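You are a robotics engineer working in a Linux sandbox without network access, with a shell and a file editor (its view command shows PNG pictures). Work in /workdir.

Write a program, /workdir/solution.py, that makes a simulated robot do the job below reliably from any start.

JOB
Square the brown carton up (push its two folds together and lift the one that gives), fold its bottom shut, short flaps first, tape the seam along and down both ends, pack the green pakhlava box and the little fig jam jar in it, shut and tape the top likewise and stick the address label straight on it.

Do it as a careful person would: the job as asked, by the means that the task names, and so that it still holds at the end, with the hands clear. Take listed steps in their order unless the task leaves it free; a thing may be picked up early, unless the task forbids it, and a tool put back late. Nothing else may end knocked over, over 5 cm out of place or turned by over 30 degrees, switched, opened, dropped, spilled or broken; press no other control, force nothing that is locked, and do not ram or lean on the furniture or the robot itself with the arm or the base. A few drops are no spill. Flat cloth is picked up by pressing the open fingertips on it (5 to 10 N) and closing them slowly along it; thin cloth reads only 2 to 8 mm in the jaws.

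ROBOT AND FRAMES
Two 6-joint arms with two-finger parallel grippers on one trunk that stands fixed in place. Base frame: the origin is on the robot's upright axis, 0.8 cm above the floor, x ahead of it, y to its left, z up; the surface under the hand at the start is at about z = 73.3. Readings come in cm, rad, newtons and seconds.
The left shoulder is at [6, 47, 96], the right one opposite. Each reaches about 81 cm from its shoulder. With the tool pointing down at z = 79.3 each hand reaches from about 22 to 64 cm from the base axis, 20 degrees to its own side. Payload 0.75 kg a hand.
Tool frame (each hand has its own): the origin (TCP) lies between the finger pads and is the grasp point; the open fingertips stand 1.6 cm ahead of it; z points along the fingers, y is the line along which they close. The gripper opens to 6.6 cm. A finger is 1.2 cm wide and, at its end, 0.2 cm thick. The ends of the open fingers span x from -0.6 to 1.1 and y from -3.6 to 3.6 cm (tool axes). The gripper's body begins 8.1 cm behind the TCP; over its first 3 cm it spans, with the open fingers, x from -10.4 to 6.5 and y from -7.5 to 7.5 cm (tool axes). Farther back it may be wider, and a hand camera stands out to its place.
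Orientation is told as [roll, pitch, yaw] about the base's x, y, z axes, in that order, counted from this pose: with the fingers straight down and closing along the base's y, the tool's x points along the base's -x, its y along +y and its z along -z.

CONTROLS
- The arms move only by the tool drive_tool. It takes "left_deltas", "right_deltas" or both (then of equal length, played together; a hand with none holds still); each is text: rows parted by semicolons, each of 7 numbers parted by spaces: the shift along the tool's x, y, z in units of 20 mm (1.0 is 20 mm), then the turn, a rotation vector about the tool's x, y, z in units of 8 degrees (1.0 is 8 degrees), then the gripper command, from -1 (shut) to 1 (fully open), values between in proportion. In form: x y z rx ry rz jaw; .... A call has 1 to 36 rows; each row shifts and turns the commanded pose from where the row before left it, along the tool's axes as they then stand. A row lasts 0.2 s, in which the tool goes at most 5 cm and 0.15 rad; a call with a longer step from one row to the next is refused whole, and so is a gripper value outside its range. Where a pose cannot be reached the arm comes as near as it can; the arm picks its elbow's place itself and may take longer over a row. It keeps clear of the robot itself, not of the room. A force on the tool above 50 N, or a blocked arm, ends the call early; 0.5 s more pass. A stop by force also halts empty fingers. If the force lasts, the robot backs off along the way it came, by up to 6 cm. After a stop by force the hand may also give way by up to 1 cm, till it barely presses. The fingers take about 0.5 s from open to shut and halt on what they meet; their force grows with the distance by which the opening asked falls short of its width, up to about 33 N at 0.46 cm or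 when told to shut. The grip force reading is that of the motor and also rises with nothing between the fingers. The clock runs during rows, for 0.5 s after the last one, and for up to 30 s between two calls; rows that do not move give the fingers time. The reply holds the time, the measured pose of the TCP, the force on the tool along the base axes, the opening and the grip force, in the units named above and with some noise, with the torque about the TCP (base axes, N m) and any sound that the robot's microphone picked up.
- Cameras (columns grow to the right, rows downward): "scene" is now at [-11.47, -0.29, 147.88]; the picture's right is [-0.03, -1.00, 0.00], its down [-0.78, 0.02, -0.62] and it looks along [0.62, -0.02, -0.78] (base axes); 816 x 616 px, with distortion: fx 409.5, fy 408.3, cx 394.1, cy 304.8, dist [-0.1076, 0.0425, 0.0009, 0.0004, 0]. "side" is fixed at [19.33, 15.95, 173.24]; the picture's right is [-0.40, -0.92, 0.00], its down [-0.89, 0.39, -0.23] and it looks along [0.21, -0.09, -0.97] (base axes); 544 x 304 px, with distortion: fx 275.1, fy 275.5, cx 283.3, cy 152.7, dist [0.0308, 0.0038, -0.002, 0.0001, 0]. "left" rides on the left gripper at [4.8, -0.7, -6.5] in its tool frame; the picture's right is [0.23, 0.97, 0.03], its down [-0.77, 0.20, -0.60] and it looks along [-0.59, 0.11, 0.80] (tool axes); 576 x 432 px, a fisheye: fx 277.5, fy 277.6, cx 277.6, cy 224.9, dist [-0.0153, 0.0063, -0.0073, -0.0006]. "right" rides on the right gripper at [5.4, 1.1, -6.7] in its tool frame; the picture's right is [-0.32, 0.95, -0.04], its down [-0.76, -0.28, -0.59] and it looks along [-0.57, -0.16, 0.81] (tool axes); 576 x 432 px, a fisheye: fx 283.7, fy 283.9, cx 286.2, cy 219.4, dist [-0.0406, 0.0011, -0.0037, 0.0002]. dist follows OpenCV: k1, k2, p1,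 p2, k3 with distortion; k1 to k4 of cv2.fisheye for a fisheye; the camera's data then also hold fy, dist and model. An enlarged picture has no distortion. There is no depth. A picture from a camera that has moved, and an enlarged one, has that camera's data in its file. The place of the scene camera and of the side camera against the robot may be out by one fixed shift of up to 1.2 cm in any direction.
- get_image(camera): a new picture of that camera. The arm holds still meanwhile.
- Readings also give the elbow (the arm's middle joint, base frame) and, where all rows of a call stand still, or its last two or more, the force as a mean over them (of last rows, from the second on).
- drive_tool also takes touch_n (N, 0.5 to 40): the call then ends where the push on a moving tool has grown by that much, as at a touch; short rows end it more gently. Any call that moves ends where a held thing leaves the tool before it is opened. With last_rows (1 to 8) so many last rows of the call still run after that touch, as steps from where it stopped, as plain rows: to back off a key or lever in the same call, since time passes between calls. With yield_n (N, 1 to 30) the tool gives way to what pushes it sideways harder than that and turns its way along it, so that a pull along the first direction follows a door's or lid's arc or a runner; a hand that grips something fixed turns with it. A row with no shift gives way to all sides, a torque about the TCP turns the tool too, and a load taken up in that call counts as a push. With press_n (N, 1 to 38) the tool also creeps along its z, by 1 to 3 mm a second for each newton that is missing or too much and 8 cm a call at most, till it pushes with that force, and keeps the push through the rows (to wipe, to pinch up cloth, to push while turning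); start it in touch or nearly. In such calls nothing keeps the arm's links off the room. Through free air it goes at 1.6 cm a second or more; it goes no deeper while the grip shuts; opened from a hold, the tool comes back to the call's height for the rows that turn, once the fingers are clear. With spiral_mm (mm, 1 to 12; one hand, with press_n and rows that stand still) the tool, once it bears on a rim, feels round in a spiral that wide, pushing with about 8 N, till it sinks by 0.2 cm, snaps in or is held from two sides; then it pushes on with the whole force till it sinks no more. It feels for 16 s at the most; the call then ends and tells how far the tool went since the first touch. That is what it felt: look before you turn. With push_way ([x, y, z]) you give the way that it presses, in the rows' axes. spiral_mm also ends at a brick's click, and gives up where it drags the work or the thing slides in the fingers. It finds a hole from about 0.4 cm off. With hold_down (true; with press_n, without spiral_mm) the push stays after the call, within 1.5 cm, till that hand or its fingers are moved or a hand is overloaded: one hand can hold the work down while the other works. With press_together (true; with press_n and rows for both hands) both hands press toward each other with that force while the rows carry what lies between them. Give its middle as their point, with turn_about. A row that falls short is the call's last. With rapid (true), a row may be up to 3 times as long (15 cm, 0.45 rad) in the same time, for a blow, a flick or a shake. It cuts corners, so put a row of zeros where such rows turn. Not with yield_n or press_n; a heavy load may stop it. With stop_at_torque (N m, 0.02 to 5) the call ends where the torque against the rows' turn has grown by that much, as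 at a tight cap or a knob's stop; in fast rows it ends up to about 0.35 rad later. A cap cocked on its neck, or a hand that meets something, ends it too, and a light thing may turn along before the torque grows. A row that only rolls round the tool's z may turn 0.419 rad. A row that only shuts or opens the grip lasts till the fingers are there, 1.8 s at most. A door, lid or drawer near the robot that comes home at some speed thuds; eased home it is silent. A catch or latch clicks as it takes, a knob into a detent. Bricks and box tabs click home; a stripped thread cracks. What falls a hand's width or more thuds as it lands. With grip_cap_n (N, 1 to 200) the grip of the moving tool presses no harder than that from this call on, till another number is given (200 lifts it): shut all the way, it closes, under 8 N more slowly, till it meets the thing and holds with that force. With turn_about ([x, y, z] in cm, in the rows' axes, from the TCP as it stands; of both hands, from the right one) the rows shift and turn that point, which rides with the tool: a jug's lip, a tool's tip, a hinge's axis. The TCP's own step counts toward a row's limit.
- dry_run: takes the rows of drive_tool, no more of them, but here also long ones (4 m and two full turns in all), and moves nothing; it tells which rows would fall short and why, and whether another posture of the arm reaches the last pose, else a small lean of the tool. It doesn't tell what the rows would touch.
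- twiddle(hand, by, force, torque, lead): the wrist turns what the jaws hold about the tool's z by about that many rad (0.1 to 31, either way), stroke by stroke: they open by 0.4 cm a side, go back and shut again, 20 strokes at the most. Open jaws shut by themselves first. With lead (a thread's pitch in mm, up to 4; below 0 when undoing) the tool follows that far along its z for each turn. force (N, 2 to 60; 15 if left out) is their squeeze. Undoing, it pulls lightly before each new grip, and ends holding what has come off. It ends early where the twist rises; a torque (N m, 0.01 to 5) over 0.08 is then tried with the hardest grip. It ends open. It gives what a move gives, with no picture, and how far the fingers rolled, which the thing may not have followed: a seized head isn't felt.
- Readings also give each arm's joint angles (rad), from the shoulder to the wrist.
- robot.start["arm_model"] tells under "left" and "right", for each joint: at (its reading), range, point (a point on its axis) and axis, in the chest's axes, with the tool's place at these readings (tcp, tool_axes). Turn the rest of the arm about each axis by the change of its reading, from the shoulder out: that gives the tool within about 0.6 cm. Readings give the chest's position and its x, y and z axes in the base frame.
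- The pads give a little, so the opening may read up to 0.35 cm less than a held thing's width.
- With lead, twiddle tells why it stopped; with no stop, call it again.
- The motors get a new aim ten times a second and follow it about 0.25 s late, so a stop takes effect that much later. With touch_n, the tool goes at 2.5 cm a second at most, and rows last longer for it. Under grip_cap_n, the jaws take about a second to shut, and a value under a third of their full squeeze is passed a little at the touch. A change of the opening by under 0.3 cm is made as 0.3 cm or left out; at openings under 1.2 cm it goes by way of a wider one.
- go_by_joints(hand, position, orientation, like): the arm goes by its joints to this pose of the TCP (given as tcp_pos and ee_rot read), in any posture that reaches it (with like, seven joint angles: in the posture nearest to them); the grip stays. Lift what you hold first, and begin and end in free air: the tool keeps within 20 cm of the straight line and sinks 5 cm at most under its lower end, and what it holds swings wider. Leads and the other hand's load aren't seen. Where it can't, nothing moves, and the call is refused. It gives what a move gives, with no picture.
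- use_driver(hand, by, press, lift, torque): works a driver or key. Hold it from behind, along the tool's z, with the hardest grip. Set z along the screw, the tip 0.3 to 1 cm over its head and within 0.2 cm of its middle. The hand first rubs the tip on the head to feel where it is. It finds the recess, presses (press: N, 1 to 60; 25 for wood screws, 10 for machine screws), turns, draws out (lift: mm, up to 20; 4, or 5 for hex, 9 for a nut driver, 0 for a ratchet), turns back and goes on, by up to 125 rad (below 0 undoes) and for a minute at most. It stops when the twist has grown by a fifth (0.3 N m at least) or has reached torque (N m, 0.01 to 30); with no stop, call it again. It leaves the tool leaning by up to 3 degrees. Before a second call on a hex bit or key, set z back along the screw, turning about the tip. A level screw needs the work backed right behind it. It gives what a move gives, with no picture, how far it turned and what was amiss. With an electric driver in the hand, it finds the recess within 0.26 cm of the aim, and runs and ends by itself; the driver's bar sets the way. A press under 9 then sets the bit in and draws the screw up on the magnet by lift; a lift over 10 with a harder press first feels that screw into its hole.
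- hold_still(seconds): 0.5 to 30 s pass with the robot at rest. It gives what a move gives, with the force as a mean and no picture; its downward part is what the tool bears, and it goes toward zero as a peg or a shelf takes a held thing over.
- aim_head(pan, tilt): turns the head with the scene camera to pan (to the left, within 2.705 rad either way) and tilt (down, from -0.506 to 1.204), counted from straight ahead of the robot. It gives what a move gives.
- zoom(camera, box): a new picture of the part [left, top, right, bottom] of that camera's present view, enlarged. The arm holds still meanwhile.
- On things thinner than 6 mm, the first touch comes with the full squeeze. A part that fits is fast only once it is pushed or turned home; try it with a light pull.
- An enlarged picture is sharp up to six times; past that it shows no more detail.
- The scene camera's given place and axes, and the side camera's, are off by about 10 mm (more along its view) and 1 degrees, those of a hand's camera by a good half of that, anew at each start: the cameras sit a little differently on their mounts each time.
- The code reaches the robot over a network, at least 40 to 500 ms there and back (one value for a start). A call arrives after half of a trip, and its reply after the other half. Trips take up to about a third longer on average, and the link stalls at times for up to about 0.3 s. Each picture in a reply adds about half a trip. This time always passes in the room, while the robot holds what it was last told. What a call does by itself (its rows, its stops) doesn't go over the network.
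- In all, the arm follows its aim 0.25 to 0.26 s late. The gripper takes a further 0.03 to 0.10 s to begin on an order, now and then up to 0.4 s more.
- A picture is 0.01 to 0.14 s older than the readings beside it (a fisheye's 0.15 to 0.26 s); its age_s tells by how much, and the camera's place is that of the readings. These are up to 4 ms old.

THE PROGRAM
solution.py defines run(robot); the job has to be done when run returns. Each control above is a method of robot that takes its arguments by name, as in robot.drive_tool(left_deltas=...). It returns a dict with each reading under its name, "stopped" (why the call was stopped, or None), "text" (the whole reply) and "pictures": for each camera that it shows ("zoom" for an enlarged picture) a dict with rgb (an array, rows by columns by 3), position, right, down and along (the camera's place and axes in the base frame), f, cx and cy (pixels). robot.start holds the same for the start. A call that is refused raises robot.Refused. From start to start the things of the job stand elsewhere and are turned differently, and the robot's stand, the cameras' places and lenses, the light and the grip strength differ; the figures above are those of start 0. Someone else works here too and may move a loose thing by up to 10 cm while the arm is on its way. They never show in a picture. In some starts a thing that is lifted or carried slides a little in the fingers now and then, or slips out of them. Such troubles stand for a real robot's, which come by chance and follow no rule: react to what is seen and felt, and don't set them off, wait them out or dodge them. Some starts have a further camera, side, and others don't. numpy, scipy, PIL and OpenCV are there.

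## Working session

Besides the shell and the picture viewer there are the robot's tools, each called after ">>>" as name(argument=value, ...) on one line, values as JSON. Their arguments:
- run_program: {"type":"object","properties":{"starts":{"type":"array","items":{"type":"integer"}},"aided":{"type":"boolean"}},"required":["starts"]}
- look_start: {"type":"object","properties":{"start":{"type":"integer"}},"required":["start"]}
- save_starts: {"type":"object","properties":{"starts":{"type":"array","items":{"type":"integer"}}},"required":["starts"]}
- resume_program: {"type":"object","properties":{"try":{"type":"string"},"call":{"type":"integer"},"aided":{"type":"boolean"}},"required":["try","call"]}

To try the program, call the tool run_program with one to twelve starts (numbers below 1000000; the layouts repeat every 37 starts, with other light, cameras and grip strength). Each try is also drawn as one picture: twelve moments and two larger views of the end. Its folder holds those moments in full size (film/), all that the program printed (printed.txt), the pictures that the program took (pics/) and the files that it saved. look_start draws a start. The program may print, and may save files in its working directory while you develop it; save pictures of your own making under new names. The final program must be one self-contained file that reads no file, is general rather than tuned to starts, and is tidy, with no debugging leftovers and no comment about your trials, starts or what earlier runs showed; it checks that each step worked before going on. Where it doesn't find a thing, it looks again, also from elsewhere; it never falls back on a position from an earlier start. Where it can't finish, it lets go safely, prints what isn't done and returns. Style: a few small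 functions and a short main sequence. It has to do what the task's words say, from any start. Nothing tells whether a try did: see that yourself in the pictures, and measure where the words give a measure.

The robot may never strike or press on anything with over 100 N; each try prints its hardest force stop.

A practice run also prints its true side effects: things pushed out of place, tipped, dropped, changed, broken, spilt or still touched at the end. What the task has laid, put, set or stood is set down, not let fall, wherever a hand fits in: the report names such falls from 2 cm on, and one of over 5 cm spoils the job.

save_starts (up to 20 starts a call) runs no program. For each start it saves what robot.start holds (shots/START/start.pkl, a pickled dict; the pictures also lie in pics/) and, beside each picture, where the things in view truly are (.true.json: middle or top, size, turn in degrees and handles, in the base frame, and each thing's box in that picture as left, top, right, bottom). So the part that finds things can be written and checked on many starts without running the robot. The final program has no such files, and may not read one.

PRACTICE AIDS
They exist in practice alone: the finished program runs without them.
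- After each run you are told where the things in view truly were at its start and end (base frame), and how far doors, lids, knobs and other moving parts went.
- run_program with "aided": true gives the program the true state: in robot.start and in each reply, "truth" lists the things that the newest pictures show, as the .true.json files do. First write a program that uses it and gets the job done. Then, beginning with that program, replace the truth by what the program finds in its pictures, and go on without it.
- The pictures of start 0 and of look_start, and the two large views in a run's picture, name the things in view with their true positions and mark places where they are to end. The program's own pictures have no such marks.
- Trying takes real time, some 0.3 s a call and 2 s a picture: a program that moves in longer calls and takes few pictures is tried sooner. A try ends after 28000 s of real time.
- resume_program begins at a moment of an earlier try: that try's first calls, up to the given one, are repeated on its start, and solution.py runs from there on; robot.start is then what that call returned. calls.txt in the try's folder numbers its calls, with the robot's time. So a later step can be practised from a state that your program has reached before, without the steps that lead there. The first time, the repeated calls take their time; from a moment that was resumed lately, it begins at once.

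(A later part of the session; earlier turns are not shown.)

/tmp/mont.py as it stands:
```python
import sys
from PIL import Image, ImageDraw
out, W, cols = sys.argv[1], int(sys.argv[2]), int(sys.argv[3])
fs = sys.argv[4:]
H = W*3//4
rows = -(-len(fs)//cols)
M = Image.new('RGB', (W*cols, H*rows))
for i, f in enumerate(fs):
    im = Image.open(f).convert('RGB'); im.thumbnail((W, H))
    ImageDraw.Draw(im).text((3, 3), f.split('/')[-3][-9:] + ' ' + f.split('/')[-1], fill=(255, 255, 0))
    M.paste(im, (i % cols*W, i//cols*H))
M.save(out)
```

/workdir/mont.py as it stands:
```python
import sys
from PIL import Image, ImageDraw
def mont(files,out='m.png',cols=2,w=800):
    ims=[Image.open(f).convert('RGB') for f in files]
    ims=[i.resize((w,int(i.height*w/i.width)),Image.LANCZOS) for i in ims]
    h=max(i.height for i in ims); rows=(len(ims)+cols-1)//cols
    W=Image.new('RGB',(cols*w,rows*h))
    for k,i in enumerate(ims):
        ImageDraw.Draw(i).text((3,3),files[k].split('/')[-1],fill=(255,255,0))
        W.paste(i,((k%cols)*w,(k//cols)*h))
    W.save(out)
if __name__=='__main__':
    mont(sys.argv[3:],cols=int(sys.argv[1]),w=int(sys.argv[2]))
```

View /tmp/t141.png

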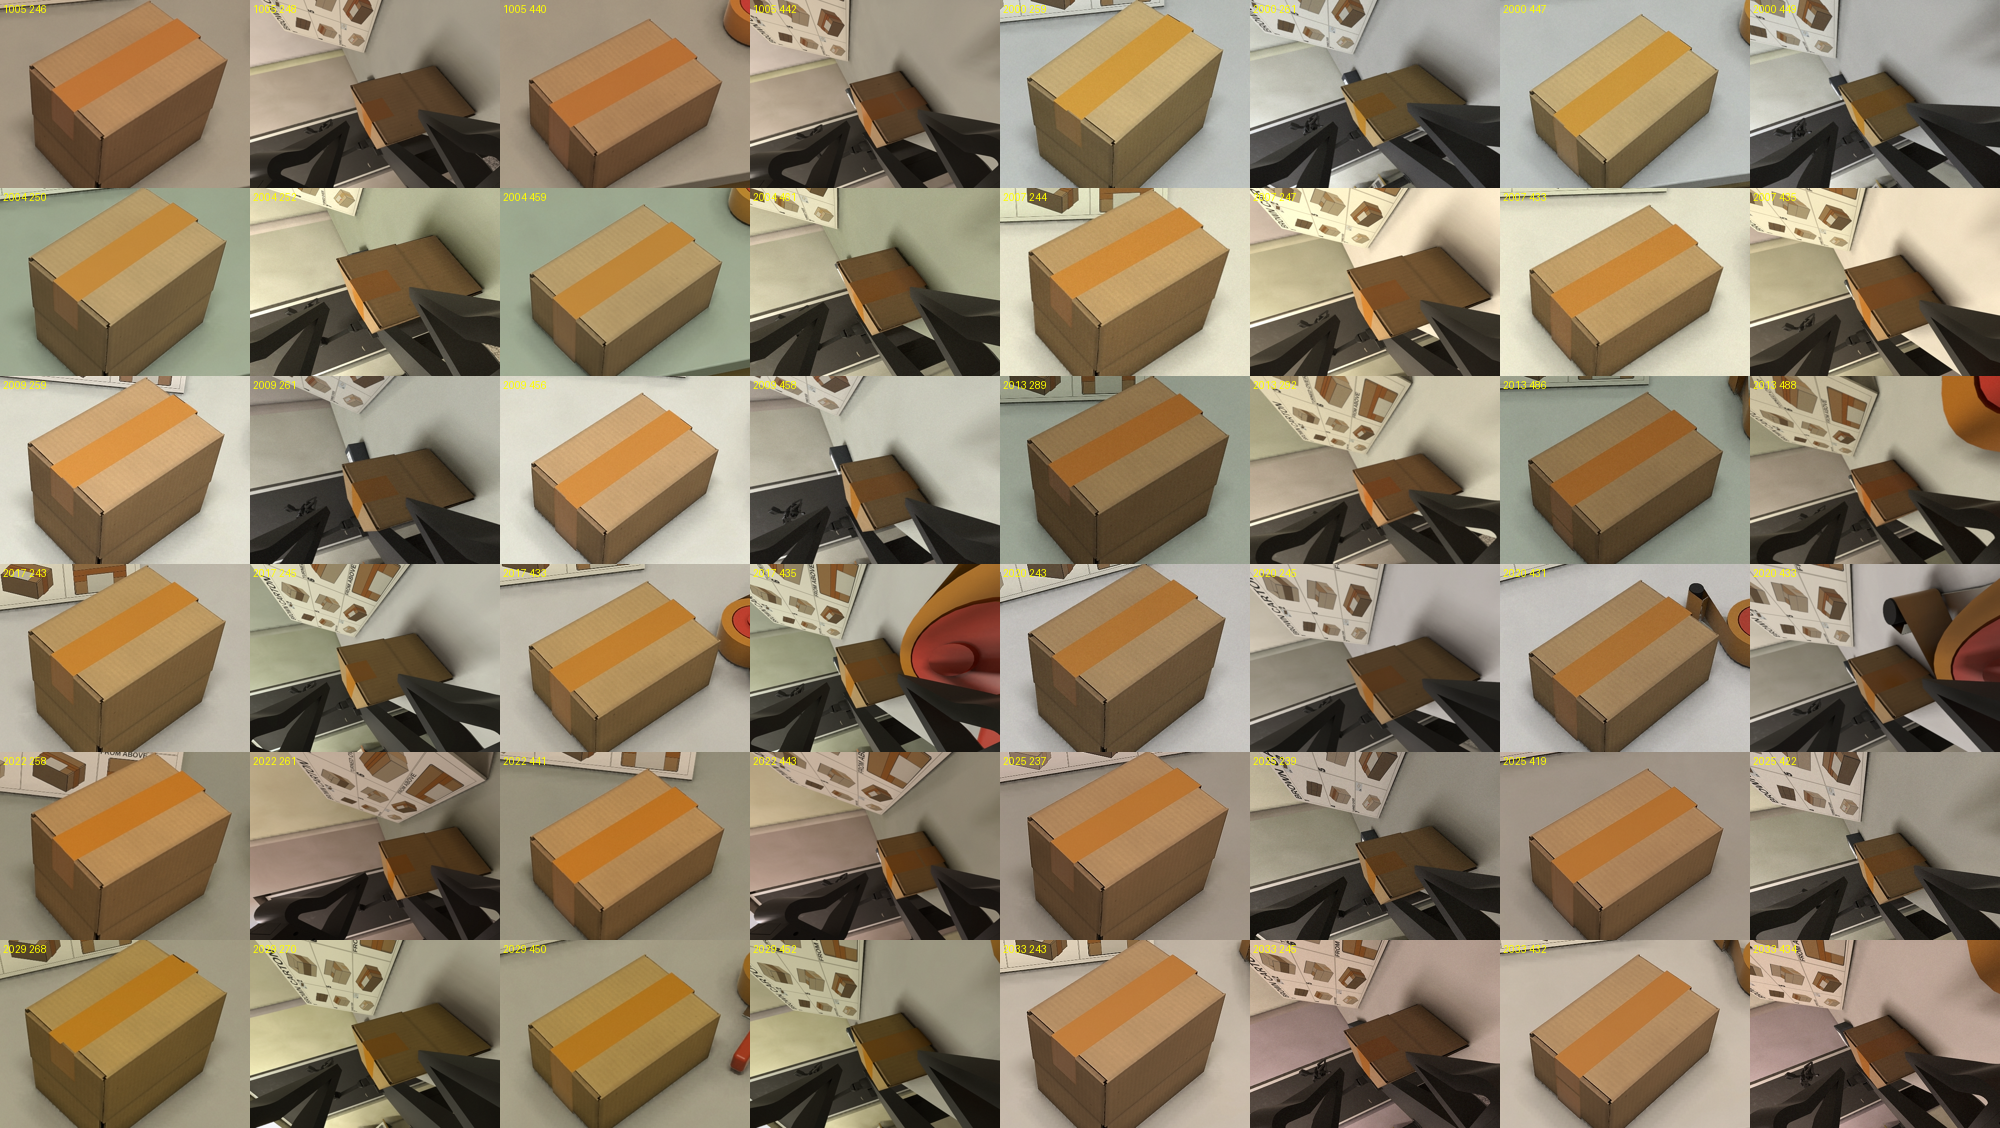

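View /tmp/e141.png

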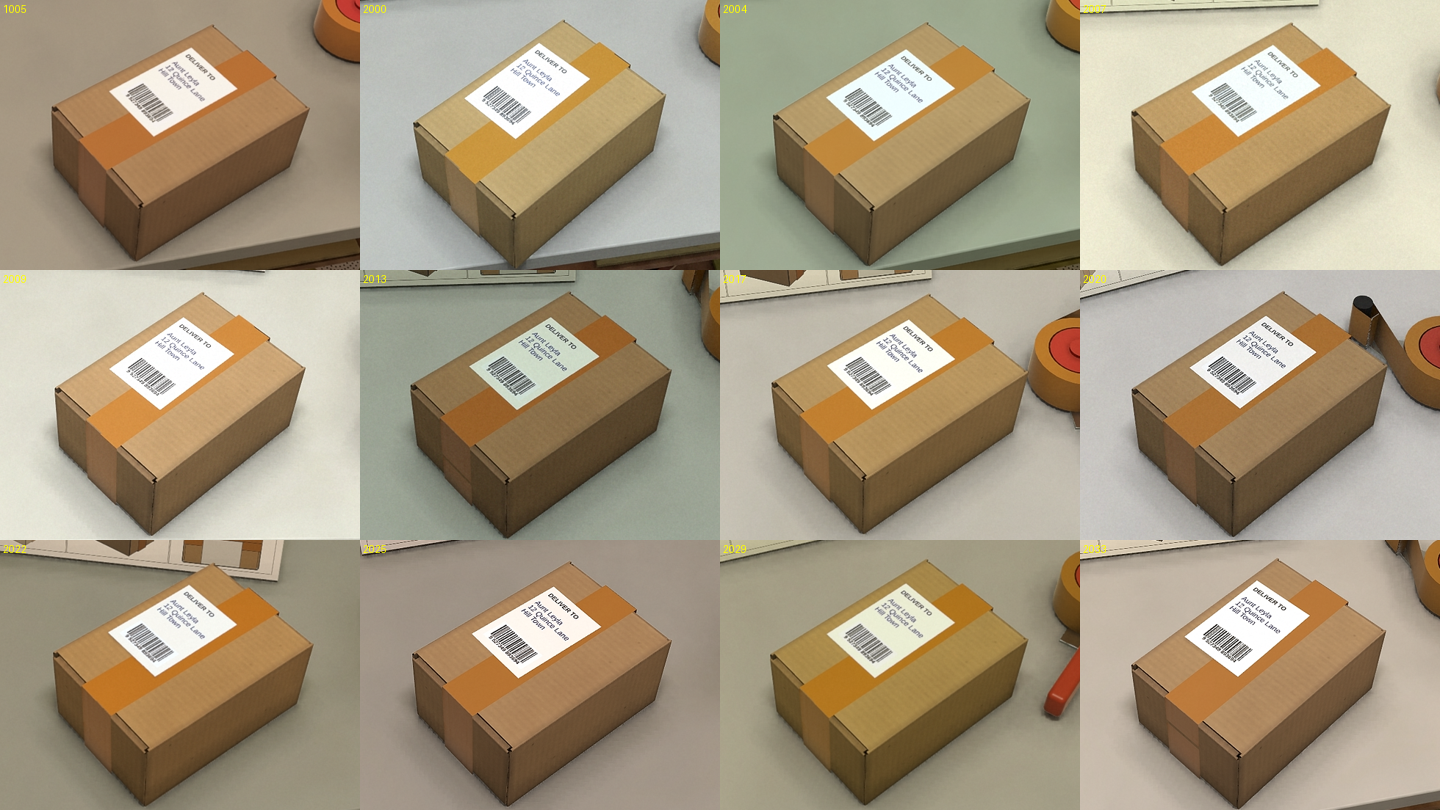

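```bash
cd /workdir; cmp solution.py final_141.py && echo final; for x in "2013 186 232" "2000 186 212" "2017 192 216" "2009 408 433"; do set -- $x; echo -n "$1: "; sed -n "$2,$3p" runs/141_start$1/calls.txt | awk '{printf "%s%s ", $1, substr($4,1,1)}'; echo; done; ls runs/141_start2013/pics/*.png | sed 's/.*\///;s/_zoom.png//' | awk '$1+0>205 && $1+0<293' | tr '\n' ' '; python3 /tmp/mont.py /tmp/m3.png 250 7 $(ls $PWD/runs/141_start2013/pics/*_zoom.png | awk -F/ '$NF+0>222 && $NF+0<270' | head -28)
```

```text
final
2013: 186d 187d 188d 189d 190d 191d 192z 193d 194z 195d 196d 197d 198d 199d 200d 201d 202d 203g 204d 205d 206g 207d 208z 209d 210d 211d 212d 213d 214d 215d 216g 217d 218d 219g 220d 221z 222d 223d 224d 225d 226d 227d 228d 229d 230d 231z 232z 
2000: 186d 187z 188d 189z 190d 191d 192d 193d 194d 195d 196d 197g 198d 199d 200g 201d 202z 203z 204d 205d 206z 207d 208d 209d 210d 211d 212d 
2017: 192d 193d 194d 195d 196d 197d 198d 199z 200d 201z 202z 203d 204z 205z 206d 207g 208d 209g 210d 211d 212z 213d 214d 215d 216d 
2009: 408z 409d 410d 411d 412z 413z 414d 415z 416d 417d 418d 419d 420d 421g 422d 423d 424z 425d 426g 427d 428z 429d 430d 431d 432z 433z 
206 207 211 216 219 220 222 231 233 249 263 274 275 278 286 288 289 292 
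```

View /tmp/m3.png

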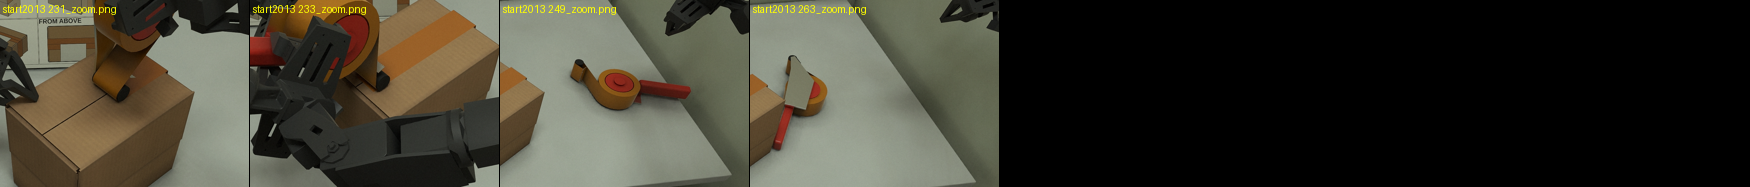

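```bash
cd /workdir && python3 - <<'E'
import glob,json,os
import numpy as np
for d in sorted(glob.glob('runs/141_start*')):
    out=[]
    for f in sorted(glob.glob(d+'/pics/*_zoom.json')):
        j=json.load(open(f)); p,a,r,dn=(np.array(j[k]) for k in ('position','along','right','down'))
        if p[2]<130: continue
        from PIL import Image
        w,h=Image.open(f[:-4]+'png').size
        ray=a+r*(w/2-j['cx'])/j['f']+dn*(h/2-j['cy'])/j['f']; q=p+ray*(76-p[2])/ray[2]; n=int(os.path.basename(f)[:3])
        half=w/2/j['f']*(q-p)@a
        if n>150 and q[1]<-30 and abs(half-32)<2: out.append('G%d'%n)
        if n>150 and q[1]>25 and q[0]<48: out.append('B%d'%n)
    print(d[-4:],' '.join(out))
E
python3 /tmp/mont.py /tmp/m4.png 220 7 $(ls $PWD/runs/141_start2000/pics/*_zoom.png | awk -F/ '$NF+0>228 && $NF+0<259' | tail -7)
```

```text
1005 B299 B301
2000 B305 B308 B321 B324 B326
2004 B303 B305 B317 B318 B320
2007 B296 B298
2009 G217 G221 G256 B307 B309 G415 G418 G451
2013 B342 B344 G483
2017 B295 B297 B311 B313
2020 B291 B293 B307 B309 G427
2022 G219 G222 G255 B305 B307 G404 G406 G438
2025 G198 G200 G233 G382 G384 G416
2029 B314 B316 B330 B332
2033 B296 B298
```

View /tmp/m4.png

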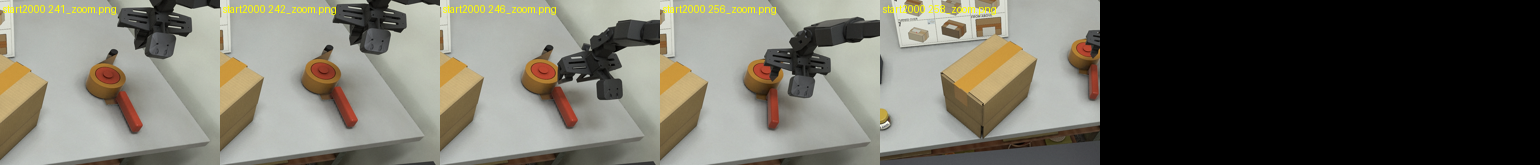

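```bash
cd /workdir && python3 - <<'E'
import glob,json,os
import numpy as np
from PIL import Image
for d in sorted(glob.glob('runs/141_start*')):
    out=[]
    for f in sorted(glob.glob(d+'/pics/*_zoom.json')):
        j=json.load(open(f)); p,a,r,dn=(np.array(j[k]) for k in ('position','along','right','down'))
        if p[2]<130: continue
        w,h=Image.open(f[:-4]+'png').size
        ray=a+r*(w/2-j['cx'])/j['f']+dn*(h/2-j['cy'])/j['f']; q=p+ray*(76-p[2])/ray[2]; n=int(os.path.basename(f)[:3])
        if n>70 and q[1]<-33: out.append('%d(%d)'%(n,q[1]))
    print(d[-4:],len(out),' '.join(out))
E
cmp solution.py final_141.py && echo "solution.py is the tested final build"
```

```text
1005 14 75(-49) 78(-49) 81(-49) 91(-55) 204(-55) 207(-55) 216(-57) 219(-57) 243(-55) 400(-55) 403(-55) 411(-51) 414(-52) 437(-49)
2000 17 71(-37) 74(-37) 77(-37) 87(-47) 203(-47) 206(-47) 214(-39) 216(-39) 241(-47) 242(-48) 246(-48) 256(-47) 405(-47) 407(-47) 420(-33) 422(-33) 444(-37)
2004 14 80(-46) 83(-46) 86(-46) 96(-53) 209(-52) 212(-52) 221(-51) 223(-51) 247(-53) 419(-53) 422(-53) 430(-46) 432(-46) 456(-46)
2007 14 77(-44) 80(-44) 83(-44) 93(-51) 206(-51) 208(-51) 217(-57) 219(-57) 241(-51) 396(-51) 398(-51) 406(-46) 408(-46) 430(-44)
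2009 14 79(-43) 82(-43) 85(-43) 101(-46) 217(-46) 221(-46) 230(-48) 232(-48) 256(-46) 415(-46) 418(-46) 427(-40) 429(-40) 451(-43)
2013 19 78(-43) 81(-43) 84(-43) 94(-54) 207(-55) 211(-55) 220(-47) 222(-48) 249(-55) 263(-58) 274(-54) 275(-54) 278(-54) 286(-54) 445(-54) 448(-54) 457(-39) 459(-39) 483(-43)
2017 14 78(-38) 81(-38) 84(-38) 94(-48) 204(-48) 206(-48) 214(-53) 216(-52) 240(-48) 396(-48) 398(-48) 405(-44) 407(-44) 430(-38)
2020 14 73(-38) 76(-38) 79(-38) 89(-46) 201(-46) 204(-46) 213(-45) 215(-45) 240(-46) 390(-46) 394(-46) 402(-37) 404(-37) 427(-38)
2022 11 74(-44) 219(-44) 222(-44) 230(-55) 232(-55) 255(-44) 404(-44) 406(-44) 413(-41) 415(-41) 438(-44)
2025 11 77(-49) 198(-49) 200(-49) 209(-49) 211(-49) 233(-48) 382(-48) 384(-49) 392(-41) 394(-41) 416(-48)
2029 14 74(-41) 77(-41) 80(-41) 95(-52) 229(-52) 231(-52) 239(-52) 241(-51) 264(-52) 411(-52) 413(-52) 420(-43) 423(-44) 445(-41)
2033 14 76(-43) 79(-43) 82(-43) 92(-46) 205(-46) 207(-46) 215(-46) 217(-47) 240(-46) 394(-47) 396(-47) 403(-37) 405(-37) 429(-43)
solution.py is the tested final build
```

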